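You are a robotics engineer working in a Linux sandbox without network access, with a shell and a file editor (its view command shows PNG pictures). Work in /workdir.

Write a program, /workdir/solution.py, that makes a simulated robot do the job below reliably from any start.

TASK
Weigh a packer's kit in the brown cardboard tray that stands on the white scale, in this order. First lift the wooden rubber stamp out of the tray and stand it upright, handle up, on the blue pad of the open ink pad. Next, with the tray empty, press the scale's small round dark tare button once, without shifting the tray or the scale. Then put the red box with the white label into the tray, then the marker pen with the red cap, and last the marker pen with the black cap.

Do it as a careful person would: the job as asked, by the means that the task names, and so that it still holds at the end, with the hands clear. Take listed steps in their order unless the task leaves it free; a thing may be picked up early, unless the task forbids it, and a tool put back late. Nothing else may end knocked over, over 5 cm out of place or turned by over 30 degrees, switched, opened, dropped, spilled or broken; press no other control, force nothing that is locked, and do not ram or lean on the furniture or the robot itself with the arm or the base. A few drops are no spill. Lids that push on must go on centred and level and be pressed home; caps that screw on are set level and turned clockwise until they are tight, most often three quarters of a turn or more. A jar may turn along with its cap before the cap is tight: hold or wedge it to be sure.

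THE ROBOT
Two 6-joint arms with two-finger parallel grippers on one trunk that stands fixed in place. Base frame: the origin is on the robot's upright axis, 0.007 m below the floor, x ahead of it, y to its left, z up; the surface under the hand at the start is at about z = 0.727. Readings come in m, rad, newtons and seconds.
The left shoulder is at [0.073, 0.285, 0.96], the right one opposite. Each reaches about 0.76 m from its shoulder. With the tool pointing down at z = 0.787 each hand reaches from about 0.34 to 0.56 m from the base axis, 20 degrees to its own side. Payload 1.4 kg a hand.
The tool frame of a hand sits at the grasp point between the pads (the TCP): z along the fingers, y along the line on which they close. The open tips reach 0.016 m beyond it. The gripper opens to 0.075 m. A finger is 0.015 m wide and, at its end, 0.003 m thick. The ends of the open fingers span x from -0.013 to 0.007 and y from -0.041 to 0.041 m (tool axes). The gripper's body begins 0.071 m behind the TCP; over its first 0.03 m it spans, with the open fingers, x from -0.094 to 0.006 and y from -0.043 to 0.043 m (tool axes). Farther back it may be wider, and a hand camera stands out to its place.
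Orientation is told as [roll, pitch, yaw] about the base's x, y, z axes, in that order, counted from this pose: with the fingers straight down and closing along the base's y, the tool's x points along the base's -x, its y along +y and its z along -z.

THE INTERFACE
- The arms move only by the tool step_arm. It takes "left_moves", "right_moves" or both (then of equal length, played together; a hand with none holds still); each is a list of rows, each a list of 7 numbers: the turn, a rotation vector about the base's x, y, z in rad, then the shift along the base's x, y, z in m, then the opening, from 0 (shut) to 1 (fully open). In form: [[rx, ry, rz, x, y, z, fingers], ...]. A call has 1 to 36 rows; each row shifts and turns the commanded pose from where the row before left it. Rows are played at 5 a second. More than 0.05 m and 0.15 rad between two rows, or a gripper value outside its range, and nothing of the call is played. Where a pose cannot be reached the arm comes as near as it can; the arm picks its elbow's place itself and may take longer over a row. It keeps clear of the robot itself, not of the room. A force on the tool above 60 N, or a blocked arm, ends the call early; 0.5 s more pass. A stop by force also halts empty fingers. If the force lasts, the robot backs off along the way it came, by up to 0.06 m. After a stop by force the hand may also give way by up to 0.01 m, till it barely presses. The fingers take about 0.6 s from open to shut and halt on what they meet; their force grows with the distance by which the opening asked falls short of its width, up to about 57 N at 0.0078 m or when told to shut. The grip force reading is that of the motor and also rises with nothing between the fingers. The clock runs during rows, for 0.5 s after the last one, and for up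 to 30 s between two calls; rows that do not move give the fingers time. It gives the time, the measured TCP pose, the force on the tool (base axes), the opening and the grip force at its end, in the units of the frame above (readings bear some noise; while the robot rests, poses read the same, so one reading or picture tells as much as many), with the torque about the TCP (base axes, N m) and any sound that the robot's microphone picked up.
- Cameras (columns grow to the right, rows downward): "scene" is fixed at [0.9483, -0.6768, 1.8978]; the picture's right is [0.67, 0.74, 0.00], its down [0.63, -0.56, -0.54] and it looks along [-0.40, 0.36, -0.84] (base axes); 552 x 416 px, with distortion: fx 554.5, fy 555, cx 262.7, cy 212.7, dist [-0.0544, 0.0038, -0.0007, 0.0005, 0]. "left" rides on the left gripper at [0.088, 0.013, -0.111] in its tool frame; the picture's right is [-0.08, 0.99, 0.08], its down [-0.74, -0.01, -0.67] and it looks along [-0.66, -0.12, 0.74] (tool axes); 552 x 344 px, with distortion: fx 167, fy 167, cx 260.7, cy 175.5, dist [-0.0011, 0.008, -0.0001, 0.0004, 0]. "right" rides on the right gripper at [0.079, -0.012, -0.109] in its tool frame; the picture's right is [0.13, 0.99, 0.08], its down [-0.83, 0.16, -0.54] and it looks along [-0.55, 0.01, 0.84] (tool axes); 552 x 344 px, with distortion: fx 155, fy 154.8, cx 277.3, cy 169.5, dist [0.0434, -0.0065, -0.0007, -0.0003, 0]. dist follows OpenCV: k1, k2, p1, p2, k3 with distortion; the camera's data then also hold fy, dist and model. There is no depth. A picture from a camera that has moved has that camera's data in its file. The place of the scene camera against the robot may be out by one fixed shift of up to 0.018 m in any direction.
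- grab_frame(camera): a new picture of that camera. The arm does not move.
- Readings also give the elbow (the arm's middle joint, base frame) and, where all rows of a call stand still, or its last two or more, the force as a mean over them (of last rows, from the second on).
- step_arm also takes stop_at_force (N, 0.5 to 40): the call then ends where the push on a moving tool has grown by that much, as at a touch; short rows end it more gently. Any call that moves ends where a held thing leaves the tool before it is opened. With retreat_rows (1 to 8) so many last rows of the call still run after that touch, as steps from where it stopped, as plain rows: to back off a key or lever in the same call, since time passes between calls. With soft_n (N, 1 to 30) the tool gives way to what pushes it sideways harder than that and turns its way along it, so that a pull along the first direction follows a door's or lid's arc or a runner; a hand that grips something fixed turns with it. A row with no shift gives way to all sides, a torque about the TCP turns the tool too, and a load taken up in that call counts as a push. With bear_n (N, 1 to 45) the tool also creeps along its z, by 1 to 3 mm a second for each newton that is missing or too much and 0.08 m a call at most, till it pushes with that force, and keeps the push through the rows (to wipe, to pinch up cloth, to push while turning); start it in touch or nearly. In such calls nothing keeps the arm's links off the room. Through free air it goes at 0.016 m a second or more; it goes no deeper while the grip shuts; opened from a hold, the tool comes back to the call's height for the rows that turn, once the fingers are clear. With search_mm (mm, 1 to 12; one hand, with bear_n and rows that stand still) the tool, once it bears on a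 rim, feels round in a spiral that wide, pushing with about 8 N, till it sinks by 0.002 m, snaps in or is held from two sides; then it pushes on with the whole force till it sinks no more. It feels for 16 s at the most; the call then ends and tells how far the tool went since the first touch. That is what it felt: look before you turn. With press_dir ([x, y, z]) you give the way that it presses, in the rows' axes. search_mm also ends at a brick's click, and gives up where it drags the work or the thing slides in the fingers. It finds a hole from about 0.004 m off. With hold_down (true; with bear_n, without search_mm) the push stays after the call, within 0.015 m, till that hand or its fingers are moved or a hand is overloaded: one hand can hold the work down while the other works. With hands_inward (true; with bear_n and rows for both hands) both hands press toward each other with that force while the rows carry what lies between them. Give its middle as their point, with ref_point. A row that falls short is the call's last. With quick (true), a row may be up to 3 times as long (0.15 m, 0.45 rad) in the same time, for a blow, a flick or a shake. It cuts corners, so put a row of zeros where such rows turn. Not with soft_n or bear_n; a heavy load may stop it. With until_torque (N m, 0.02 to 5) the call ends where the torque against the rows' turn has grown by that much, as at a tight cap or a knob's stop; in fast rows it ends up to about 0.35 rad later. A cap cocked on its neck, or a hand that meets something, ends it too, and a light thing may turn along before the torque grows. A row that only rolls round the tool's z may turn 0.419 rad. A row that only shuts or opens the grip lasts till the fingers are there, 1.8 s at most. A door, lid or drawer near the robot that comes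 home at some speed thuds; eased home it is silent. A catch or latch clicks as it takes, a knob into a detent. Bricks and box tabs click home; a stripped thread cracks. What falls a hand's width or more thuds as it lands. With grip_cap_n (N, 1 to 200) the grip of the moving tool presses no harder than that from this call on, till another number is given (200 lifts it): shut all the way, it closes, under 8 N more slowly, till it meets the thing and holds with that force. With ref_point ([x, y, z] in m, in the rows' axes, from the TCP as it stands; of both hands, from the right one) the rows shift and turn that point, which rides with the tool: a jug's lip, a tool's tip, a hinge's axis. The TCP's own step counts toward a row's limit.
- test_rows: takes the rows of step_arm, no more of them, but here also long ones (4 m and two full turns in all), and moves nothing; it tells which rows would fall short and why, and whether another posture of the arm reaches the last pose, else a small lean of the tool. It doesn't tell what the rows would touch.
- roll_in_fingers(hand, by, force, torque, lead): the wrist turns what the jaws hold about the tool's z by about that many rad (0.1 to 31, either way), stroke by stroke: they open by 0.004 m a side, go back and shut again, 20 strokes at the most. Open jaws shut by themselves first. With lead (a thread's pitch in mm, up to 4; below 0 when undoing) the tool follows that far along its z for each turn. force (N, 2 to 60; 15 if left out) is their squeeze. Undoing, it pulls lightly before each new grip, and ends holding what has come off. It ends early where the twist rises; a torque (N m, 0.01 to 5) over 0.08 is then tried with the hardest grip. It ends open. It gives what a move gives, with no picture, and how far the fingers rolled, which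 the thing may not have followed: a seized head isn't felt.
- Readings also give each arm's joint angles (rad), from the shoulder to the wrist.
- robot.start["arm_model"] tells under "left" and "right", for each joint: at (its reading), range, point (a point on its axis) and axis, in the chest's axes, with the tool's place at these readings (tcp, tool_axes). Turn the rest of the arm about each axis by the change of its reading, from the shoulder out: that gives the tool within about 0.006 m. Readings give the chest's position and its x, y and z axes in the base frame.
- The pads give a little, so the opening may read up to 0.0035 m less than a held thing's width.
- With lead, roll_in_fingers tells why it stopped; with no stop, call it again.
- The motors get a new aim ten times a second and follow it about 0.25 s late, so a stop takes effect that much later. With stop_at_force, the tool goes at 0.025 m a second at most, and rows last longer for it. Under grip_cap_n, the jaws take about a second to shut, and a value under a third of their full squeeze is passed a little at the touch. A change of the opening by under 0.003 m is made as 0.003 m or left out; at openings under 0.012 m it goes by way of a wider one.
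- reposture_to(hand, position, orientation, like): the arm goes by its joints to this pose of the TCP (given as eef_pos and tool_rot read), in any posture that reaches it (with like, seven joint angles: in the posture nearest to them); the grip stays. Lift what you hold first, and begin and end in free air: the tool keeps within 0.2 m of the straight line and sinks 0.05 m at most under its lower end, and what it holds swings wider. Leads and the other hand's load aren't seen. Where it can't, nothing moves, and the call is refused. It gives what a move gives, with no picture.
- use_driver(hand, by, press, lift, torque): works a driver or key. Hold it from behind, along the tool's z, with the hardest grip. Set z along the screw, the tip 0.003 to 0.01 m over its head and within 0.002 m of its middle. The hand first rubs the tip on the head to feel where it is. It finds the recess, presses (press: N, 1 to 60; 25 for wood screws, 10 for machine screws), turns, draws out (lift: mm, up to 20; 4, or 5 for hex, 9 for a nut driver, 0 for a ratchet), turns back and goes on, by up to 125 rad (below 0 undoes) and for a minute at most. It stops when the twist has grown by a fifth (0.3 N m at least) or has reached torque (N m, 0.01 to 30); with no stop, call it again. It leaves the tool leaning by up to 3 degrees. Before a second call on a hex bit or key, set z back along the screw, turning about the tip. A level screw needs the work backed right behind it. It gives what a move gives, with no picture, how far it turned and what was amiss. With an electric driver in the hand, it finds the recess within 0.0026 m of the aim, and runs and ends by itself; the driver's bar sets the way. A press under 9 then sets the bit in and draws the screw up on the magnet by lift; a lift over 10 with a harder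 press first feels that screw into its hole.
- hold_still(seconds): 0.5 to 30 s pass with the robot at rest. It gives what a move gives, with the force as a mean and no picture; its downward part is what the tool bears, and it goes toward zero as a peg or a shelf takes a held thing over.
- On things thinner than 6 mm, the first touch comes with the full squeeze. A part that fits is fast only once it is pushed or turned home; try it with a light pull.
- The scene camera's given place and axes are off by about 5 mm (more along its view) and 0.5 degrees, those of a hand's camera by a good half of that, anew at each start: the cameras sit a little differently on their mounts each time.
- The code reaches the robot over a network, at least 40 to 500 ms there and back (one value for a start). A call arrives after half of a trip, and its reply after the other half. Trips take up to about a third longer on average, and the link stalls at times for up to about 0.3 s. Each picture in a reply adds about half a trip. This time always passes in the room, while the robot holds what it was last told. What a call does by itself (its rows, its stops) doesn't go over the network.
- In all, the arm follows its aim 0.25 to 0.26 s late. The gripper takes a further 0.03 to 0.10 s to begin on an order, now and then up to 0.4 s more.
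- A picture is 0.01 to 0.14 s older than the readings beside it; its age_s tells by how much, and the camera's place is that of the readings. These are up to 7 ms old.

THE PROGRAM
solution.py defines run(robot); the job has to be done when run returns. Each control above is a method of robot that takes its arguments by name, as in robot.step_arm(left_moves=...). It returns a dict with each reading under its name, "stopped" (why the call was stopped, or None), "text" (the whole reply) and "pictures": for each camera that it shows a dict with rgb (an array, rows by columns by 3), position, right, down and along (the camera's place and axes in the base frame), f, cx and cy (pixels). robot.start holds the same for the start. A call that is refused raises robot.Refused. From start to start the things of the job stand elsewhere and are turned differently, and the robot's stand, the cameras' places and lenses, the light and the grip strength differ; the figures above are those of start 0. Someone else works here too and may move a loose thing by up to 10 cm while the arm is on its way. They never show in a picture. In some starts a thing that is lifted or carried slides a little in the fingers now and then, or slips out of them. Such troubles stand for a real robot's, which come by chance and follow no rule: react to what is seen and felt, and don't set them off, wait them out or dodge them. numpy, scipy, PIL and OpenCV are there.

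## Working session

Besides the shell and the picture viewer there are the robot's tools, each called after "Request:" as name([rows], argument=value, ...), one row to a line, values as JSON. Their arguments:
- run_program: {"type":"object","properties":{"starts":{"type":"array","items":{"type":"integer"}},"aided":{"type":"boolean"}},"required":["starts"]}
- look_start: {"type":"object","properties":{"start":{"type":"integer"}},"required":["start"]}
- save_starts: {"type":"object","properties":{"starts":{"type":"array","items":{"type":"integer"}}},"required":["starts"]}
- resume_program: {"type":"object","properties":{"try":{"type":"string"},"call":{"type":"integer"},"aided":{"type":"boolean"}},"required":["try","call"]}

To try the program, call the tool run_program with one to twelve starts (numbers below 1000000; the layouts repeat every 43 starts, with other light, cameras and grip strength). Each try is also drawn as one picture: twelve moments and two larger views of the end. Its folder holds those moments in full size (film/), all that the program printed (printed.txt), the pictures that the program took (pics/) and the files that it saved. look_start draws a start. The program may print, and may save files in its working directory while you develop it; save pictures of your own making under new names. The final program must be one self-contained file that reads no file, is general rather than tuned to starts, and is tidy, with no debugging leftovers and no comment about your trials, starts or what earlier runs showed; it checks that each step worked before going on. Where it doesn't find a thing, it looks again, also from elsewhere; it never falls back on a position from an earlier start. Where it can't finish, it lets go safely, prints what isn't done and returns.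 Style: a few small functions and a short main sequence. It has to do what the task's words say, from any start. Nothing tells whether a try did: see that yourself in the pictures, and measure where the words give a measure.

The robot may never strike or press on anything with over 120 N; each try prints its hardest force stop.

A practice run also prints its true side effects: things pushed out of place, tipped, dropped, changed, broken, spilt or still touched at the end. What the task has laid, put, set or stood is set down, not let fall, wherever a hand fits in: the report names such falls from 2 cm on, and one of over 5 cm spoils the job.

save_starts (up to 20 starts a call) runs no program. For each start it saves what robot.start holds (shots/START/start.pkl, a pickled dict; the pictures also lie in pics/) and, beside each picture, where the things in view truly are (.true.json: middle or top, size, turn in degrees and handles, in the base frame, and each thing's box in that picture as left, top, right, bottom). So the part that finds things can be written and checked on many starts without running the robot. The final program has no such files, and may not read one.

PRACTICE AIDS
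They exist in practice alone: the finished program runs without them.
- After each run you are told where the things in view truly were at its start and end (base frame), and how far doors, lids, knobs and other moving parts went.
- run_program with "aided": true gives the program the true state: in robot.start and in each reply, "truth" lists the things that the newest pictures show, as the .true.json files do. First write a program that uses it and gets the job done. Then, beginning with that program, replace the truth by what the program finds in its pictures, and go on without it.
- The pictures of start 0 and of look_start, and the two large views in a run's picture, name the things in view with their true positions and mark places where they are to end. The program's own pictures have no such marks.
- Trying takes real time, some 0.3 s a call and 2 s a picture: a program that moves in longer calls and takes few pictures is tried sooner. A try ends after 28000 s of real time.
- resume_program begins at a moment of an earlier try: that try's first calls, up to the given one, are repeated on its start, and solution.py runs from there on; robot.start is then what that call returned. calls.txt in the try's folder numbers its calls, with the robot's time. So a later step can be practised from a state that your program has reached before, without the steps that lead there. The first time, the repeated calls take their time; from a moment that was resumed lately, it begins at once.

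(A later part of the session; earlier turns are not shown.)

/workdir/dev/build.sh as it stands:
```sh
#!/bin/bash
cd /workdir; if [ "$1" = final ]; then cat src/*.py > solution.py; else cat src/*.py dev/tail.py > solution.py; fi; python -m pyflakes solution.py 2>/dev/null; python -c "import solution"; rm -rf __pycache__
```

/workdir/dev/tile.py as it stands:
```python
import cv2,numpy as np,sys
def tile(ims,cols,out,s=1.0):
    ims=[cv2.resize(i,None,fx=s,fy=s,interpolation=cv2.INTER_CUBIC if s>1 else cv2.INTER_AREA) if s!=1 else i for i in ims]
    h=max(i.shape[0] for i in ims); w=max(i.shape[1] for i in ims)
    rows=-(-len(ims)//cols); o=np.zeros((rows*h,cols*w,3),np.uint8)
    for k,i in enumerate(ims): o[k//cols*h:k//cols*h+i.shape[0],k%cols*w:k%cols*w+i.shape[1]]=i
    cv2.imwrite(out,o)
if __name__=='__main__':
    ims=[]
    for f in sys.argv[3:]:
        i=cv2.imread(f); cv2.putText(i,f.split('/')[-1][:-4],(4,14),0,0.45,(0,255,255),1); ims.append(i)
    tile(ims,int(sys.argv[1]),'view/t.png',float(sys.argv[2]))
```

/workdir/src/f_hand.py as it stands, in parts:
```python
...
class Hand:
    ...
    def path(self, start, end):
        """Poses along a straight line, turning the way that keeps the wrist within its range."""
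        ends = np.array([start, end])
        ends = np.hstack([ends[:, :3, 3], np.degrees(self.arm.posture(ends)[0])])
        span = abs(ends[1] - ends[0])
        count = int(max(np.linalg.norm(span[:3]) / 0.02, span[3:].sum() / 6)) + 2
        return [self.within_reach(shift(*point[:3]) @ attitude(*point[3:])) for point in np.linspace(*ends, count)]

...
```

View /workdir/view/t.png

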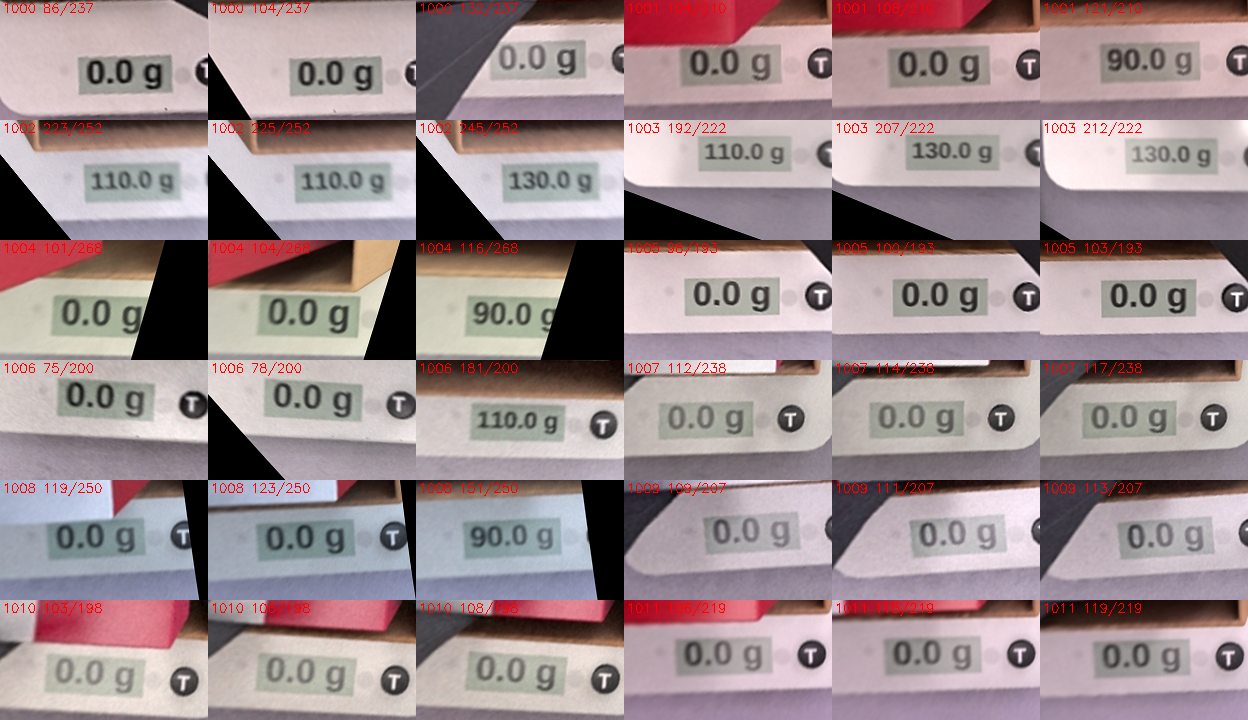

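Request:
run_program(starts=[1012,1013,1014,1015,1016,1017,1018,1019,1020,1021,1022,1023])

```text
start 1012: the program ran to its end; ended at 339 s after 176 calls; force stops 0; side effects: none; picture: runs/050_start1012/film.png
truly, at the start (base frame, m): rubber stamp middle [0.443, -0.096, 0.786], turned 102.0 degrees; ink pad top [0.341, 0.1, 0.739], turned 141.0 degrees; packing scale tare button middle [0.345, -0.173, 0.744], slid to -0.0 (shut 0.0, open 0.002); sealed box of zip bags middle [0.324, -0.32, 0.742], turned -108.0 degrees; packing tray middle [0.443, -0.096, 0.768], turned 102.0 degrees; marker pen middle [0.601, -0.31, 0.734], turned -128.0 degrees; marker pen middle [0.559, 0.133, 0.734], turned 1.0 degrees; ink pad middle [0.319, 0.073, 0.733], turned 141.0 degrees; packing scale middle [0.417, -0.101, 0.734], turned -78.0 degrees
truly, at the end (base frame, m): rubber stamp middle [0.343, 0.102, 0.778], turned 140.0 degrees; ink pad top [0.341, 0.1, 0.739], turned 141.0 degrees; packing scale tare button middle [0.345, -0.173, 0.744], slid to -0.0 (shut 0.0, open 0.002); sealed box of zip bags middle [0.457, -0.094, 0.764], turned -168.0 degrees; packing tray middle [0.443, -0.097, 0.768], turned 102.0 degrees; marker pen middle [0.407, -0.104, 0.755], turned -76.0 degrees; marker pen middle [0.391, -0.108, 0.756], turned -77.0 degrees; packing scale middle [0.417, -0.101, 0.734], turned -78.0 degrees; wooden bench dog middle [0.676, -0.495, 0.748], turned 97.0 degrees
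truly, parts that move: packing scale tare button slides from 0 (shut) to 2 (open) mm: -0 at the start, -0 to 1.3 on the way, -0 at the end
Done.

start 1013: the program ran to its end; ended at 343 s after 178 calls; force stops 0; side effects: none; picture: runs/050_start1013/film.png
truly, at the start (base frame, m): rubber stamp middle [0.442, 0.004, 0.774], turned 79.0 degrees; ink pad top [0.362, 0.199, 0.727], turned -39.0 degrees; packing scale tare button middle [0.321, -0.029, 0.732], slid to -0.0 (shut 0.0, open 0.002); sealed box of zip bags middle [0.337, -0.288, 0.73], turned -160.0 degrees; packing tray middle [0.442, 0.004, 0.756], turned 79.0 degrees; marker pen middle [0.569, -0.276, 0.722], turned -47.0 degrees; marker pen middle [0.66, 0.099, 0.722], turned -52.0 degrees; ink pad middle [0.384, 0.227, 0.721], turned -39.0 degrees; packing scale middle [0.416, 0.009, 0.722], turned -101.0 degrees
truly, at the end (base frame, m): rubber stamp middle [0.364, 0.2, 0.766], turned -39.0 degrees; ink pad top [0.362, 0.199, 0.727], turned -39.0 degrees; packing scale tare button middle [0.321, -0.029, 0.732], slid to -0.0 (shut 0.0, open 0.002); sealed box of zip bags middle [0.427, 0.005, 0.752], turned -12.0 degrees; packing tray middle [0.444, 0.001, 0.756], turned 79.0 degrees; marker pen middle [0.497, -0.007, 0.743], turned 81.0 degrees; marker pen middle [0.469, -0.008, 0.743], turned -100.0 degrees; ink pad middle [0.384, 0.227, 0.721], turned -39.0 degrees; wooden bench dog middle [0.558, -0.644, 0.736], turned 84.0 degrees
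truly, parts that move: packing scale tare button slides from 0 (shut) to 2 (open) mm: -0 at the start, -0 to 1.1 on the way, -0 at the end
Done.

start 1014: the program ran to its end; ended at 350 s after 170 calls; force stops 0; side effects: none; picture: runs/050_start1014/film.png
truly, at the start (base frame, m): rubber stamp middle [0.461, 0.085, 0.784], turned 91.0 degrees; ink pad top [0.423, 0.308, 0.737], turned 138.0 degrees; packing scale tare button middle [0.35, 0.028, 0.742], slid to -0.0 (shut 0.0, open 0.002); sealed box of zip bags middle [0.38, -0.153, 0.741], turned 80.0 degrees; packing tray middle [0.461, 0.085, 0.766], turned 91.0 degrees; marker pen middle [0.543, -0.181, 0.732], turned 54.0 degrees; marker pen middle [0.652, 0.324, 0.732], turned -49.0 degrees; ink pad middle [0.399, 0.282, 0.731], turned 138.0 degrees; packing scale middle [0.435, 0.084, 0.732], turned -89.0 degrees
truly, at the end (base frame, m): rubber stamp middle [0.424, 0.309, 0.776], turned 139.0 degrees; ink pad top [0.423, 0.308, 0.737], turned 138.0 degrees; packing scale tare button middle [0.35, 0.028, 0.742], slid to -0.0 (shut 0.0, open 0.002); sealed box of zip bags middle [0.437, 0.081, 0.763], turned -180.0 degrees; packing tray middle [0.459, 0.08, 0.766], turned 90.0 degrees; marker pen middle [0.511, 0.082, 0.754], turned 92.0 degrees; marker pen middle [0.491, 0.076, 0.754], turned -88.0 degrees; ink pad middle [0.399, 0.282, 0.731], turned 138.0 degrees
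truly, parts that move: packing scale tare button slides from 0 (shut) to 2 (open) mm: -0 at the start, -0 to 1 on the way, -0 at the end
Done.

start 1015: the program ran to its end; ended at 338 s after 172 calls; force stops 0; side effects: none; picture: runs/050_start1015/film.png
truly, at the start (base frame, m): rubber stamp middle [0.428, 0.123, 0.773], turned 90.0 degrees; ink pad top [0.441, 0.335, 0.726], turned 103.0 degrees; packing scale tare button middle [0.316, 0.068, 0.731], slid to -0.0 (shut 0.0, open 0.002); sealed box of zip bags middle [0.329, -0.111, 0.73], turned 106.0 degrees; packing tray middle [0.428, 0.123, 0.755], turned 90.0 degrees; marker pen middle [0.524, -0.198, 0.721], turned -96.0 degrees; marker pen middle [0.574, 0.343, 0.721], turned -1.0 degrees; packing scale middle [0.402, 0.123, 0.721], turned -90.0 degrees; ink pad middle [0.406, 0.326, 0.72], turned 103.0 degrees
truly, at the end (base frame, m): rubber stamp middle [0.442, 0.333, 0.765], turned 103.0 degrees; ink pad top [0.441, 0.335, 0.726], turned 103.0 degrees; packing scale tare button middle [0.316, 0.068, 0.731], slid to -0.0 (shut 0.0, open 0.002); sealed box of zip bags middle [0.413, 0.123, 0.752], turned 180.0 degrees; packing tray middle [0.428, 0.122, 0.755], turned 90.0 degrees; marker pen middle [0.475, 0.123, 0.742], turned -88.0 degrees; marker pen middle [0.456, 0.119, 0.742], turned -89.0 degrees; ink pad middle [0.406, 0.326, 0.72], turned 103.0 degrees; wooden bench dog middle [0.618, -0.547, 0.735], turned 90.0 degrees; packing scale middle [0.402, 0.123, 0.721], turned -90.0 degrees
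truly, parts that move: packing scale tare button slides from 0 (shut) to 2 (open) mm: -0 at the start, -0 to 1.1 on the way, -0 at the end
Done.

start 1016: the program ran to its end; ended at 551 s after 266 calls; force stops 0; side effects: none; picture: runs/050_start1016/film.png
truly, at the start (base frame, m): rubber stamp middle [0.452, -0.174, 0.782], turned 91.0 degrees; ink pad top [0.455, 0.164, 0.735], turned 113.0 degrees; packing scale tare button middle [0.341, -0.231, 0.74], slid to -0.0 (shut 0.0, open 0.002); sealed box of zip bags middle [0.397, -0.378, 0.738], turned -174.0 degrees; packing tray middle [0.452, -0.174, 0.764], turned 91.0 degrees; marker pen middle [0.616, -0.311, 0.73], turned 123.0 degrees; marker pen middle [0.612, -0.114, 0.73], turned 108.0 degrees; packing scale middle [0.426, -0.174, 0.73], turned -89.0 degrees; ink pad middle [0.422, 0.15, 0.729], turned 113.0 degrees
truly, at the end (base frame, m): rubber stamp middle [0.457, 0.163, 0.774], turned 111.0 degrees; ink pad top [0.455, 0.164, 0.735], turned 113.0 degrees; packing scale tare button middle [0.341, -0.231, 0.74], slid to -0.0 (shut 0.0, open 0.002); sealed box of zip bags middle [0.434, -0.179, 0.76], turned 1.0 degrees; packing tray middle [0.452, -0.178, 0.764], turned 92.0 degrees; marker pen middle [0.498, -0.178, 0.751], turned 91.0 degrees; marker pen middle [0.478, -0.177, 0.753], turned 90.0 degrees; ink pad middle [0.422, 0.15, 0.729], turned 113.0 degrees; packing scale middle [0.426, -0.174, 0.73], turned -89.0 degrees; wooden bench dog middle [0.671, -0.536, 0.744], turned 95.0 degrees
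truly, parts that move: packing scale tare button slides from 0 (shut) to 2 (open) mm: -0 at the start, -0 to 1.6 on the way, -0 at the end
Another go is needed: the box cannot be set down as it is held.
Another go is needed: the black pen has moved.
Done.

start 1017: the program ran to its end; ended at 409 s after 197 calls; force stops 0; side effects: marker pen was let fall 2 cm into its place; picture: runs/050_start1017/film.png
truly, at the start (base frame, m): rubber stamp middle [0.535, -0.018, 0.773], turned 98.0 degrees; ink pad top [0.464, 0.18, 0.726], turned -42.0 degrees; packing scale tare button middle [0.432, -0.088, 0.731], slid to -0.0 (shut 0.0, open 0.002); sealed box of zip bags middle [0.406, -0.207, 0.729], turned -136.0 degrees; packing tray middle [0.535, -0.018, 0.755], turned 98.0 degrees; marker pen middle [0.733, -0.226, 0.721], turned 146.0 degrees; marker pen middle [0.738, 0.221, 0.721], turned -155.0 degrees; ink pad middle [0.488, 0.207, 0.72], turned -42.0 degrees; packing scale middle [0.509, -0.021, 0.721], turned -82.0 degrees
truly, at the end (base frame, m): rubber stamp middle [0.469, 0.179, 0.765], turned 138.0 degrees; ink pad top [0.464, 0.18, 0.726], turned -42.0 degrees; packing scale tare button middle [0.432, -0.088, 0.731], slid to -0.0 (shut 0.0, open 0.002); sealed box of zip bags middle [0.514, -0.01, 0.751], turned -171.0 degrees; packing tray middle [0.537, -0.003, 0.755], turned 100.0 degrees; marker pen middle [0.585, 0.001, 0.742], turned -81.0 degrees; marker pen middle [0.557, -0.003, 0.743], turned 99.0 degrees; ink pad middle [0.488, 0.207, 0.72], turned -42.0 degrees; wooden bench dog middle [0.641, -0.601, 0.735], turned 89.0 degrees
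truly, parts that move: packing scale tare button slides from 0 (shut) to 2 (open) mm: -0 at the start, -0 to 0.9 on the way, -0 at the end
Done.

start 1018: the program ran to its end; ended at 417 s after 176 calls; force stops 0; side effects: none; picture: runs/050_start1018/film.png
truly, at the start (base frame, m): rubber stamp middle [0.46, -0.017, 0.789], turned 78.0 degrees; ink pad top [0.278, 0.21, 0.742], turned 2.0 degrees; packing scale tare button middle [0.339, -0.047, 0.747], slid to -0.0 (shut 0.0, open 0.002); sealed box of zip bags middle [0.304, -0.297, 0.745], turned 17.0 degrees; packing tray middle [0.46, -0.017, 0.771], turned 78.0 degrees; marker pen middle [0.639, -0.183, 0.737], turned 136.0 degrees; marker pen middle [0.602, 0.1, 0.737], turned 95.0 degrees; ink pad middle [0.277, 0.246, 0.736], turned 2.0 degrees; packing scale middle [0.434, -0.012, 0.737], turned -102.0 degrees
truly, at the end (base frame, m): rubber stamp middle [0.277, 0.211, 0.781], turned -178.0 degrees; ink pad top [0.278, 0.21, 0.742], turned 2.0 degrees; packing scale tare button middle [0.339, -0.047, 0.747], slid to -0.0 (shut 0.0, open 0.002); sealed box of zip bags middle [0.443, -0.014, 0.767], turned 168.0 degrees; packing tray middle [0.459, -0.017, 0.771], turned 78.0 degrees; marker pen middle [0.488, -0.026, 0.757], turned -102.0 degrees; marker pen middle [0.511, -0.027, 0.757], turned 78.0 degrees; ink pad middle [0.277, 0.246, 0.736], turned 2.0 degrees; wooden bench dog middle [0.609, -0.575, 0.751], turned 93.0 degrees
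truly, parts that move: packing scale tare button slides from 0 (shut) to 2 (open) mm: -0 at the start, -0 to 0.9 on the way, -0 at the end
Done.

start 1019: the program ran to its end; ended at 336 s after 184 calls; force stops 0; side effects: none; picture: runs/050_start1019/film.png
truly, at the start (base frame, m): rubber stamp middle [0.539, 0.014, 0.78], turned 97.0 degrees; ink pad top [0.41, 0.25, 0.733], turned -137.0 degrees; packing scale tare button middle [0.434, -0.053, 0.738], slid to -0.0 (shut 0.0, open 0.002); sealed box of zip bags middle [0.483, -0.26, 0.737], turned -110.0 degrees; packing tray middle [0.539, 0.014, 0.762], turned 97.0 degrees; marker pen middle [0.776, -0.242, 0.728], turned -150.0 degrees; marker pen middle [0.697, 0.196, 0.728], turned -73.0 degrees; ink pad middle [0.435, 0.224, 0.727], turned -137.0 degrees; packing scale middle [0.513, 0.011, 0.728], turned -83.0 degrees
truly, at the end (base frame, m): rubber stamp middle [0.411, 0.25, 0.772], turned 44.0 degrees; ink pad top [0.41, 0.25, 0.733], turned -137.0 degrees; packing scale tare button middle [0.434, -0.053, 0.738], slid to -0.0 (shut 0.0, open 0.002); sealed box of zip bags middle [0.52, 0.01, 0.759], turned 4.0 degrees; packing tray middle [0.542, 0.01, 0.762], turned 97.0 degrees; marker pen middle [0.579, 0.011, 0.75], turned -83.0 degrees; marker pen middle [0.578, 0.011, 0.768], turned -83.0 degrees; ink pad middle [0.435, 0.224, 0.727], turned -137.0 degrees
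truly, parts that move: packing scale tare button slides from 0 (shut) to 2 (open) mm: -0 at the start, -0 to 0.1 on the way, -0 at the end
Done.

start 1020: the program ran to its end; ended at 380 s after 167 calls; force stops 0; side effects: none; picture: runs/050_start1020/film.png
truly, at the start (base frame, m): rubber stamp middle [0.406, -0.078, 0.778], turned 88.0 degrees; ink pad top [0.361, 0.205, 0.731], turned 115.0 degrees; packing scale tare button middle [0.292, -0.129, 0.736], slid to -0.0 (shut 0.0, open 0.002); sealed box of zip bags middle [0.421, -0.266, 0.735], turned -126.0 degrees; packing tray middle [0.406, -0.078, 0.76], turned 88.0 degrees; marker pen middle [0.619, -0.38, 0.726], turned 177.0 degrees; marker pen middle [0.544, -0.03, 0.726], turned -77.0 degrees; packing scale middle [0.38, -0.077, 0.726], turned -92.0 degrees; ink pad middle [0.328, 0.19, 0.725], turned 115.0 degrees
truly, at the end (base frame, m): rubber stamp middle [0.364, 0.205, 0.77], turned 116.0 degrees; ink pad top [0.361, 0.205, 0.731], turned 115.0 degrees; packing scale tare button middle [0.292, -0.129, 0.736], slid to -0.0 (shut 0.0, open 0.002); sealed box of zip bags middle [0.388, -0.077, 0.757], turned -3.0 degrees; packing tray middle [0.406, -0.078, 0.76], turned 88.0 degrees; marker pen middle [0.45, -0.082, 0.747], turned -91.0 degrees; marker pen middle [0.431, -0.08, 0.748], turned -92.0 degrees; ink pad middle [0.328, 0.19, 0.725], turned 115.0 degrees; wooden bench dog middle [0.63, -0.529, 0.74], turned 95.0 degrees
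truly, parts that move: packing scale tare button slides from 0 (shut) to 2 (open) mm: -0 at the start, -0 to 1.1 on the way, -0 at the end
Done.

start 1021: the program ran to its end; ended at 424 s after 218 calls; force stops 0; side effects: none; picture: runs/050_start1021/film.png
truly, at the start (base frame, m): rubber stamp middle [0.426, 0.093, 0.773], turned 104.0 degrees; ink pad top [0.31, 0.261, 0.726], turned -54.0 degrees; packing scale tare button middle [0.331, 0.012, 0.732], slid to -0.0 (shut 0.0, open 0.002); sealed box of zip bags middle [0.485, -0.083, 0.73], turned 67.0 degrees; packing tray middle [0.426, 0.093, 0.755], turned 104.0 degrees; marker pen middle [0.677, -0.128, 0.722], turned 74.0 degrees; marker pen middle [0.643, 0.259, 0.722], turned 15.0 degrees; packing scale middle [0.401, 0.087, 0.721], turned -76.0 degrees; ink pad middle [0.339, 0.282, 0.72], turned -54.0 degrees
truly, at the end (base frame, m): rubber stamp middle [0.311, 0.261, 0.766], turned 125.0 degrees; ink pad top [0.31, 0.261, 0.727], turned -54.0 degrees; packing scale tare button middle [0.331, 0.012, 0.732], slid to -0.0 (shut 0.0, open 0.002); sealed box of zip bags middle [0.415, 0.093, 0.752], turned -167.0 degrees; packing tray middle [0.43, 0.097, 0.755], turned 103.0 degrees; marker pen middle [0.482, 0.105, 0.742], turned 104.0 degrees; marker pen middle [0.46, 0.1, 0.743], turned -77.0 degrees; ink pad middle [0.339, 0.282, 0.721], turned -54.0 degrees; packing scale middle [0.401, 0.087, 0.721], turned -76.0 degrees; wooden bench dog middle [0.685, -0.504, 0.735], turned 97.0 degrees
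truly, parts that move: packing scale tare button slides from 0 (shut) to 2 (open) mm: -0 at the start, -0 to 1 on the way, -0 at the end
Another go is needed: the box has moved.
Done.

start 1022: the program ran to its end; ended at 374 s after 186 calls; force stops 0; side effects: none; picture: runs/050_start1022/film.png
truly, at the start (base frame, m): rubber stamp middle [0.461, 0.027, 0.789], turned 53.0 degrees; ink pad top [0.635, 0.152, 0.742], turned 46.0 degrees; packing scale tare button middle [0.338, 0.05, 0.747], slid to -0.0 (shut 0.0, open 0.002); sealed box of zip bags middle [0.374, -0.122, 0.745], turned 19.0 degrees; packing tray middle [0.461, 0.027, 0.771], turned 53.0 degrees; marker pen middle [0.556, -0.271, 0.737], turned -70.0 degrees; marker pen middle [0.655, -0.023, 0.737], turned -54.0 degrees; packing scale middle [0.44, 0.043, 0.737], turned -127.0 degrees; ink pad middle [0.609, 0.177, 0.736], turned 46.0 degrees
truly, at the end (base frame, m): rubber stamp middle [0.635, 0.151, 0.781], turned 45.0 degrees; ink pad top [0.635, 0.152, 0.742], turned 46.0 degrees; packing scale tare button middle [0.338, 0.05, 0.747], slid to -0.0 (shut 0.0, open 0.002); sealed box of zip bags middle [0.447, 0.034, 0.767], turned -38.0 degrees; packing tray middle [0.459, 0.024, 0.771], turned 52.0 degrees; marker pen middle [0.489, 0.005, 0.758], turned 52.0 degrees; marker pen middle [0.498, -0.012, 0.76], turned -129.0 degrees; wooden bench dog middle [0.321, -0.603, 0.751], turned 51.0 degrees; empty zip bag middle [0.388, -0.663, 0.732]; empty zip bag middle [0.394, -0.666, 0.734]; empty zip bag middle [0.401, -0.661, 0.733]; empty zip bag middle [0.404, -0.669, 0.735]; empty zip bag middle [0.422, -0.666, 0.733]; empty zip bag middle [0.42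, -0.675, 0.735]; empty zip bag middle [0.422, -0.679, 0.736]; empty zip bag middle [0.429, -0.68, 0.734]
truly, parts that move: packing scale tare button slides from 0 (shut) to 2 (open) mm: -0 at the start, -0 to 1.1 on the way, -0 at the end
Done.

start 1023: the program ran to its end; ended at 386 s after 185 calls; force stops 0; side effects: none; picture: runs/050_start1023/film.png
truly, at the start (base frame, m): rubber stamp middle [0.444, -0.133, 0.778], turned 89.0 degrees; ink pad top [0.465, 0.222, 0.731], turned 137.0 degrees; packing scale tare button middle [0.331, -0.187, 0.736], slid to -0.0 (shut 0.0, open 0.002); sealed box of zip bags middle [0.348, -0.343, 0.735], turned 118.0 degrees; packing tray middle [0.444, -0.133, 0.76], turned 89.0 degrees; marker pen middle [0.703, -0.268, 0.726], turned -115.0 degrees; marker pen middle [0.687, 0.041, 0.726], turned 68.0 degrees; packing scale middle [0.418, -0.133, 0.726], turned -91.0 degrees; ink pad middle [0.441, 0.195, 0.725], turned 137.0 degrees
truly, at the end (base frame, m): rubber stamp middle [0.47, 0.221, 0.77], turned 137.0 degrees; ink pad top [0.465, 0.222, 0.731], turned 137.0 degrees; packing scale tare button middle [0.331, -0.187, 0.736], slid to -0.0 (shut 0.0, open 0.002); sealed box of zip bags middle [0.426, -0.127, 0.757], turned 177.0 degrees; packing tray middle [0.447, -0.13, 0.76], turned 92.0 degrees; marker pen middle [0.475, -0.134, 0.747], turned -88.0 degrees; marker pen middle [0.498, -0.13, 0.748], turned 92.0 degrees; ink pad middle [0.441, 0.195, 0.725], turned 137.0 degrees; packing scale middle [0.418, -0.133, 0.726], turned -91.0 degrees; wooden bench dog middle [0.657, -0.559, 0.74], turned 94.0 degrees
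truly, parts that move: packing scale tare button slides from 0 (shut) to 2 (open) mm: -0 at the start, -0 to 2 on the way, -0 at the end
Done.
```

```bash
cd /workdir && export OMP_NUM_THREADS=1 OPENBLAS_NUM_THREADS=1; python dev/disp2.py 050 1012:.443,-.096,.768,102 1013:.442,.004,.756,79 1014:.461,.085,.766,91 1015:.428,.123,.755,90 1016:.452,-.174,.764,91 1017:.535,-.018,.755,98 1018:.46,-.017,.771,78 1019:.539,.014,.762,97 1020:.406,-.078,.76,88 1021:.426,.093,.755,104 1022:.461,.027,.771,53 1023:.444,-.133,.76,89; sed -n 36,75p runs/050_start1019/calls.txt | tr '\n' ';'
```

```text
36 63.2 s step_arm;37 64.9 s step_arm;38 65.1 s grab_frame;39 75.3 s step_arm;40 81.6 s step_arm;41 81.8 s grab_frame;42 88.4 s step_arm;43 89.5 s hold_still;44 91.2 s step_arm;45 92.7 s step_arm;46 93.8 s step_arm;47 93.9 s grab_frame;48 95.8 s step_arm;49 96.9 s step_arm;50 98.0 s step_arm;51 99.0 s step_arm;52 100.1 s step_arm;53 101.2 s step_arm;54 103.2 s step_arm;55 107.2 s step_arm;56 108.4 s hold_still;57 116.0 s step_arm;58 116.1 s grab_frame;59 118.5 s step_arm;60 119.8 s step_arm;61 120.0 s grab_frame;62 122.6 s step_arm;63 123.8 s step_arm;64 124.9 s step_arm;65 126.2 s step_arm;66 127.6 s step_arm;67 128.7 s step_arm;68 130.5 s step_arm;69 131.7 s hold_still;70 132.8 s hold_still;71 134.0 s hold_still;72 135.1 s hold_still;73 136.3 s hold_still;74 138.1 s step_arm;75 139.3 s hold_still;
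```

View /workdir/view/t.png

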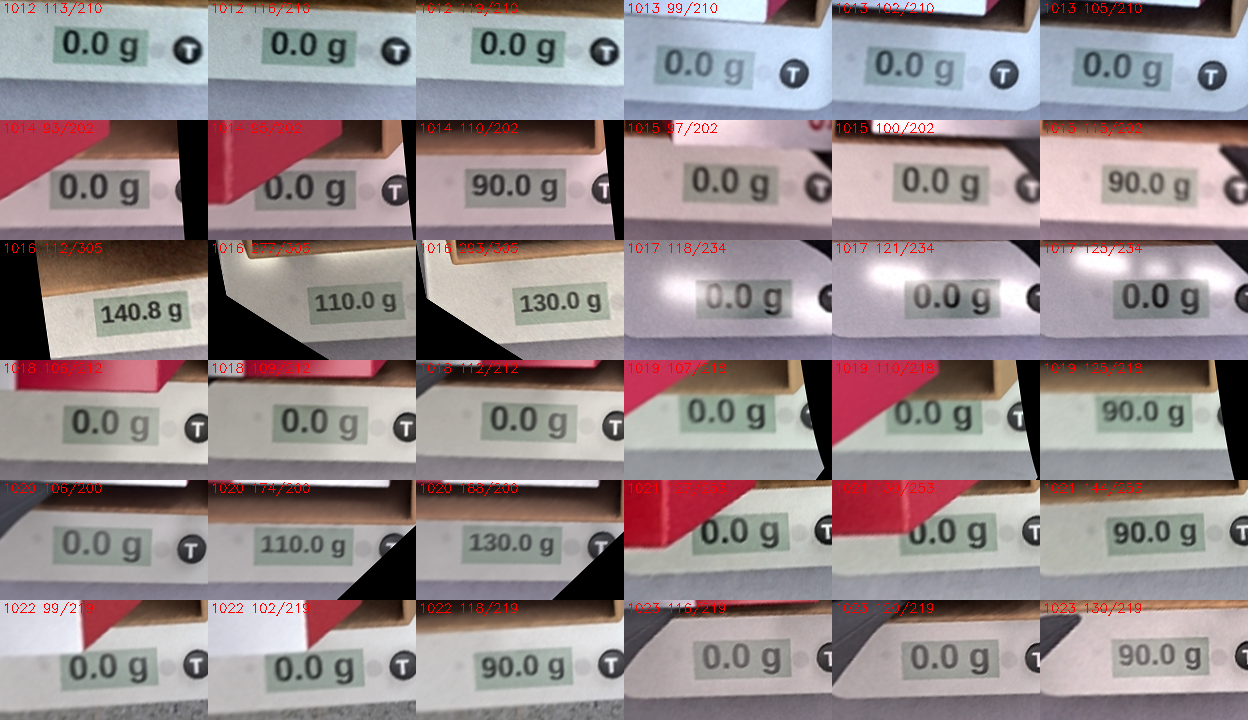

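View /workdir/runs/050_start1017/film.png

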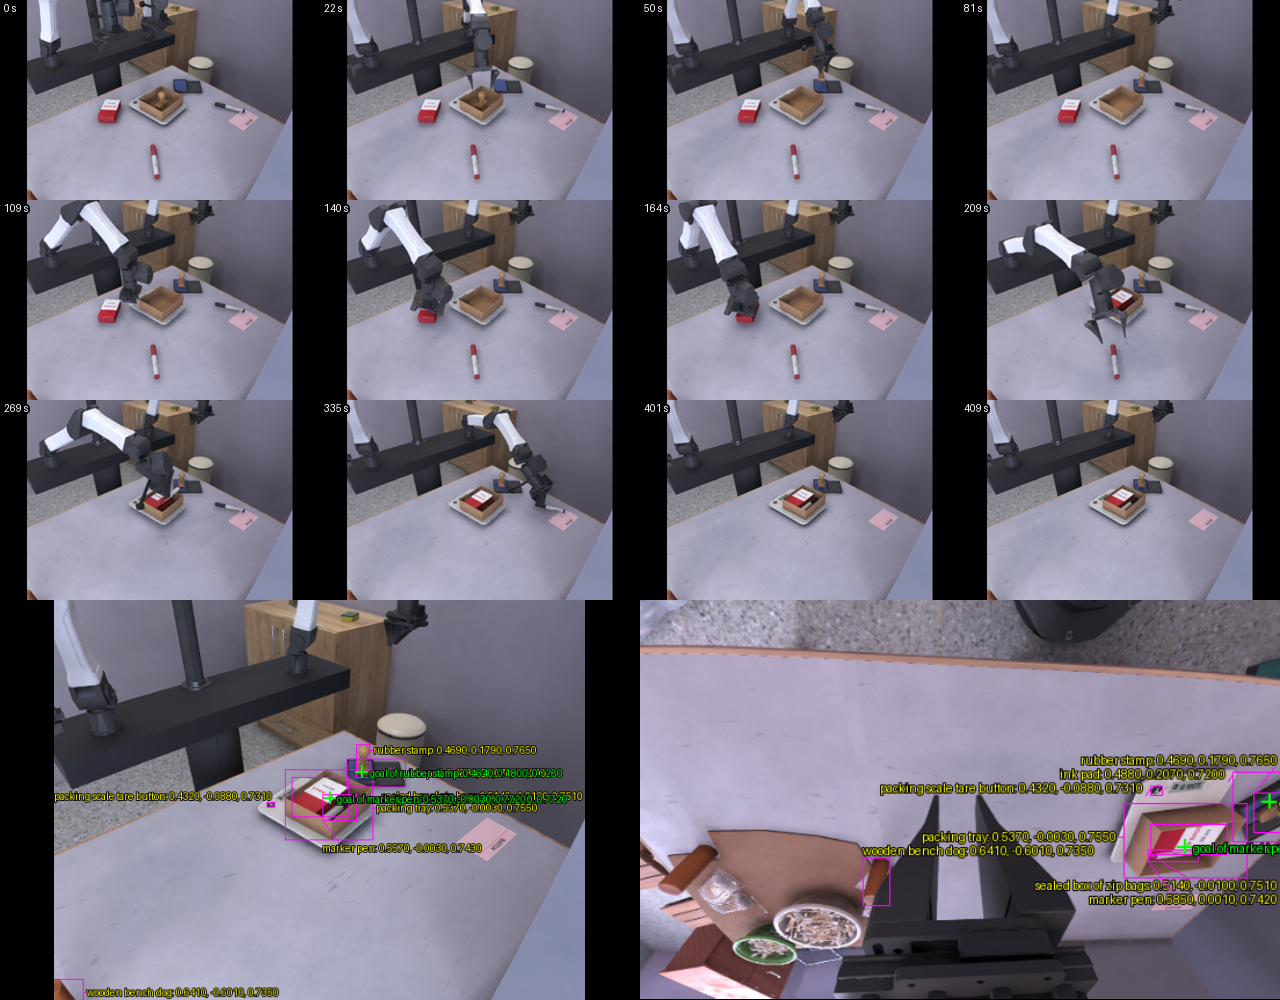

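```bash
cd /workdir && export OMP_NUM_THREADS=1 OPENBLAS_NUM_THREADS=1; ls runs/050_start1016/pics | grep png | tr '\n' ' '; echo; ls runs/050_start1017/pics | grep png | tr '\n' ' '; python - <<'E'
import sys,glob,os,cv2; sys.path.insert(0,'/workdir/dev')
from tile import tile
fs=[f for f in sorted(glob.glob('/workdir/runs/050_start1016/pics/*.png')) if 70<=int(os.path.basename(f)[:3])<=150][:12]
ims=[]
for f in fs:
    im=cv2.resize(cv2.imread(f),(414,258)); cv2.putText(im,os.path.basename(f),(2,14),0,.5,(0,0,255),1); ims.append(im)
tile(ims,3,'/workdir/view/t.png')
E
```

```text
000_left.png 000_right.png 000_scene.png 001_scene.png 002_left.png 003_right.png 007_right.png 011_right.png 022_right.png 025_right.png 029_right.png 032_right.png 046_right.png 052_right.png 058_right.png 075_right.png 078_right.png 105_right.png 109_right.png 112_right.png 120_right.png 122_right.png 125_right.png 133_right.png 145_right.png 148_right.png 151_right.png 174_right.png 178_right.png 182_right.png 185_right.png 193_right.png 196_right.png 199_right.png 213_right.png 216_right.png 219_right.png 221_right.png 231_right.png 237_right.png 240_right.png 251_right.png 256_right.png 260_right.png 277_right.png 280_right.png 283_right.png 285_right.png 293_right.png 298_right.png 301_scene.png 302_scene.png 303_scene.png 304_scene.png 305_scene.png 
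000_left.png 000_right.png 000_scene.png 001_scene.png 002_left.png 003_right.png 008_left.png 012_left.png 024_left.png 027_left.png 031_left.png 034_left.png 048_left.png 053_right.png 059_right.png 084_right.png 087_right.png 115_right.png 118_right.png 121_right.png 125_right.png 134_right.png 137_right.png 141_right.png 155_right.png 163_right.png 167_right.png 169_right.png 179_right.png 185_left.png 189_left.png 200_left.png 204_left.png 208_left.png 215_left.png 228_left.png 231_scene.png 232_scene.png 233_scene.png 234_scene.png 
```

View /workdir/view/t.png

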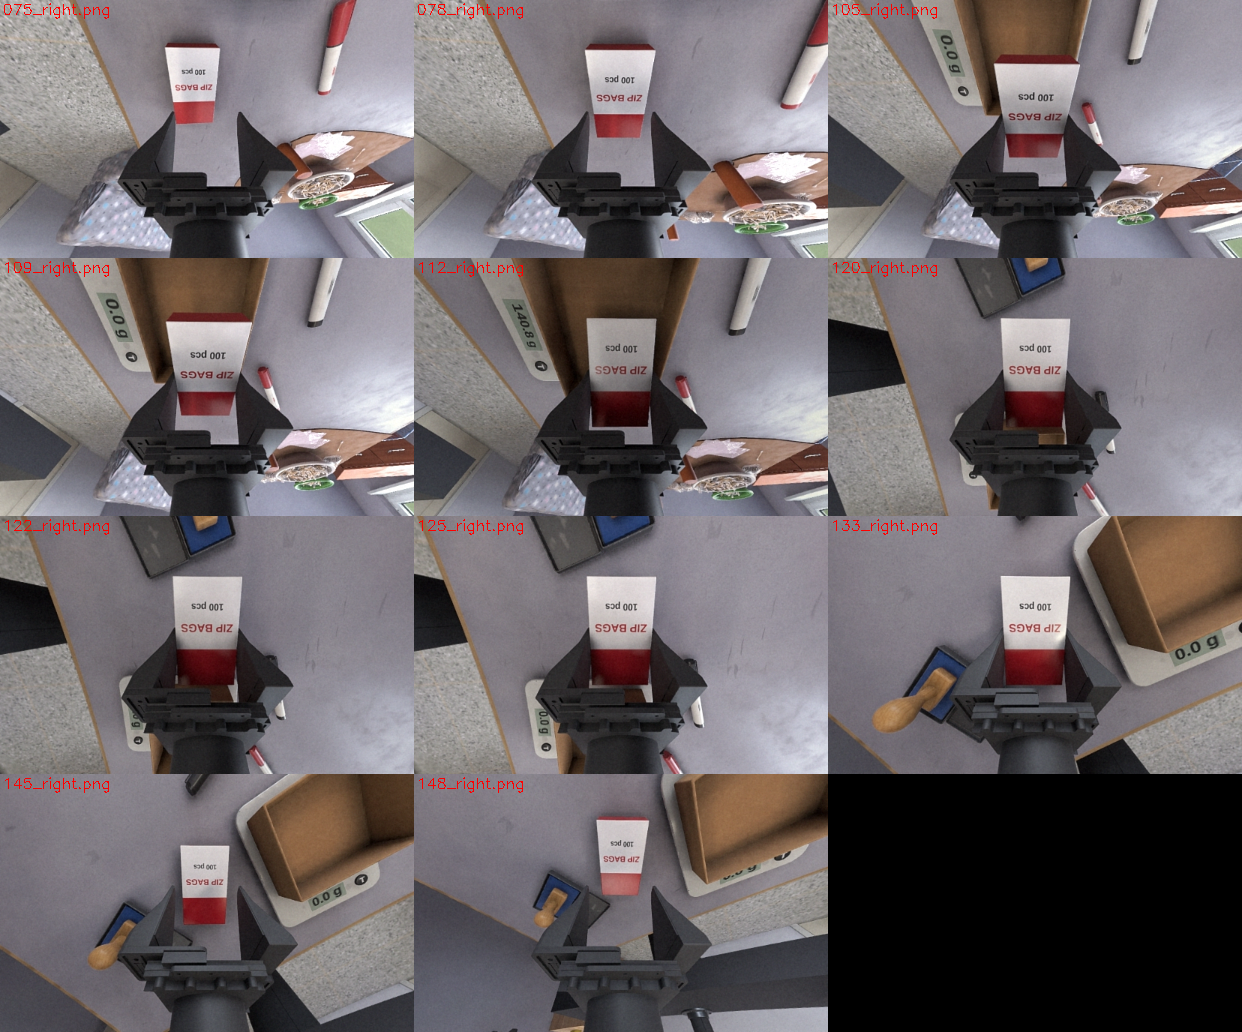

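```bash
cd /workdir && dev/build.sh && cat dev/replay.py
```

```text
"""replay.py rundir [new] [call numbers to draw]: re-run a try's program on its logged replies"""
import sys,pickle,glob,numpy as np,cv2
sys.path.insert(0,'/workdir/dev')
from tile import tile
d=glob.glob('/workdir/runs/'+sys.argv[1])[-1]; L=pickle.load(open(d+'/log.pkl','rb')); want=[int(a) for a in sys.argv[2:] if a.isdigit()]
class R:
    Refused=type('Refused',(Exception,),{}); start=L[0][2]; i=0
    def __getattr__(s,k):
        def f(**a):
            s.i+=1
            if want and s.i>max(want): raise KeyboardInterrupt
            if k=='step_arm' and L[s.i][0]!=k: s.i-=1; return [l for l in L[:s.i+1] if l[0]==k][-1][2]
            while L[s.i][0]!=k: s.i+=1
            return L[s.i][2]
        return f
r=R(); ims=[]
def _SHOW(n,view,things):
    if r.i in want:
        rgb=list(L[r.i][2]['pictures'].values())[0]['rgb']; s=1.5; im=cv2.resize(rgb[...,::-1],None,fx=s,fy=s,interpolation=cv2.INTER_CUBIC)
        for k in things:
            for u in view.project(G['visible_edges'](view,k,things)[0]): cv2.circle(im,tuple(np.round(((u+.5)*s-.5)*8).astype(int)),4,(0,255,0),-1,cv2.LINE_AA,3)
        cv2.putText(im,str(r.i),(4,18),0,.6,(0,255,255),2); ims.append(im)
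src=''.join(open(f).read() for f in sorted(glob.glob('/workdir/src/*.py'))+['/workdir/dev/tail.py']) if 'new' in sys.argv else open(d+'/solution.py').read()
G={'_SHOW':_SHOW}; exec(compile(src,'sol','exec'),G)
try: G['run'](r)
except KeyboardInterrupt: pass
if ims: tile(ims,2,'/workdir/view/t.png')
```

Request:
run_program(starts=[1016,1017])

```text
start 1016: the program ran to its end; ended at 762 s after 437 calls; force stops 0; side effects: none; picture: runs/051_start1016/film.png
truly, at the start (base frame, m): rubber stamp middle [0.452, -0.174, 0.782], turned 91.0 degrees; ink pad top [0.455, 0.164, 0.735], turned 113.0 degrees; packing scale tare button middle [0.341, -0.231, 0.74], slid to -0.0 (shut 0.0, open 0.002); sealed box of zip bags middle [0.397, -0.378, 0.738], turned -174.0 degrees; packing tray middle [0.452, -0.174, 0.764], turned 91.0 degrees; marker pen middle [0.616, -0.311, 0.73], turned 123.0 degrees; marker pen middle [0.612, -0.114, 0.73], turned 108.0 degrees; packing scale middle [0.426, -0.174, 0.73], turned -89.0 degrees; ink pad middle [0.422, 0.15, 0.729], turned 113.0 degrees
truly, at the end (base frame, m): rubber stamp middle [0.456, 0.165, 0.774], turned 112.0 degrees; ink pad top [0.455, 0.164, 0.735], turned 113.0 degrees; packing scale tare button middle [0.341, -0.231, 0.74], slid to -0.0 (shut 0.0, open 0.002); sealed box of zip bags middle [0.458, -0.198, 0.783], turned -178.0 degrees; packing tray middle [0.447, -0.183, 0.764], turned 92.0 degrees; marker pen middle [0.409, -0.212, 0.778], turned 89.0 degrees; marker pen middle [0.408, -0.362, 0.731], turned -180.0 degrees; ink pad middle [0.422, 0.15, 0.729], turned 113.0 degrees; packing scale middle [0.426, -0.174, 0.73], turned -89.0 degrees; wooden bench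 dog middle [0.671, -0.536, 0.744], turned 95.0 degrees
truly, parts that move: packing scale tare button slides from 0 (shut) to 2 (open) mm: -0 at the start, -0 to 1.8 on the way, -0 at the end
Another go is needed: the box cannot be set down as it is held.
Setting down: the box cannot be set down as it is held.
Setting down: the box cannot be set down as it is held.
Setting down: the box cannot be set down as it is held.
STALL 134 [-0.1 0.9 -0.0 -4.2 -1.1 -4.1] [-0.21, 0.03, 0.02] 7.5
Another go is needed: the black pen cannot be set down as it is held.
Another go is needed: the black pen cannot be set down as it is held.
Another go is needed: the black pen cannot be set down as it is held.
Another go is needed: the fingers did not get down round the black pen.
Another go is needed: the black pen cannot be set down as it is held.
Another go is needed: the black pen cannot be set down as it is held.
Another go is needed: the black pen cannot be set down as it is held.
Giving up: the black pen has not got to the tray
Not done: put the black pen into the tray; check the result
calls 437 robot time 762.3 cpu 166

start 1017: the program ran to its end; ended at 526 s after 252 calls; force stops 0; side effects: marker pen was let fall 2 cm into its place; picture: runs/051_start1017/film.png
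truly, at the start (base frame, m): rubber stamp middle [0.535, -0.018, 0.773], turned 98.0 degrees; ink pad top [0.464, 0.18, 0.726], turned -42.0 degrees; packing scale tare button middle [0.432, -0.088, 0.731], slid to -0.0 (shut 0.0, open 0.002); sealed box of zip bags middle [0.406, -0.207, 0.729], turned -136.0 degrees; packing tray middle [0.535, -0.018, 0.755], turned 98.0 degrees; marker pen middle [0.733, -0.226, 0.721], turned 146.0 degrees; marker pen middle [0.738, 0.221, 0.721], turned -155.0 degrees; ink pad middle [0.488, 0.207, 0.72], turned -42.0 degrees; packing scale middle [0.509, -0.021, 0.721], turned -82.0 degrees
truly, at the end (base frame, m): rubber stamp middle [0.47, 0.178, 0.765], turned 137.0 degrees; ink pad top [0.464, 0.18, 0.726], turned -42.0 degrees; packing scale tare button middle [0.432, -0.089, 0.731], slid to -0.0 (shut 0.0, open 0.002); sealed box of zip bags middle [0.521, -0.013, 0.751], turned -170.0 degrees; packing tray middle [0.537, -0.01, 0.755], turned 99.0 degrees; marker pen middle [0.583, 0.001, 0.742], turned -81.0 degrees; marker pen middle [0.563, -0.001, 0.744], turned 99.0 degrees; ink pad middle [0.488, 0.207, 0.72], turned -42.0 degrees; wooden bench dog middle [0.641, -0.601, 0.735], turned 89.0 degrees
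truly, parts that move: packing scale tare button slides from 0 (shut) to 2 (open) mm: -0 at the start, -0 to 1 on the way, -0 at the end
Another go is needed: stopped in row 5 (right hand): the held thing left the tool; the commanded pose is now the measured one.
Another go is needed: stopped in row 6 (right hand): the held thing left the tool; the commanded pose is now the measured one.
STALL 228 [0.8 0.6 0.3 -2.6 3.2 -13.7] [0.24, 0.08, 0.04] 8.0
Done.
calls 252 robot time 518.2 cpu 143
```

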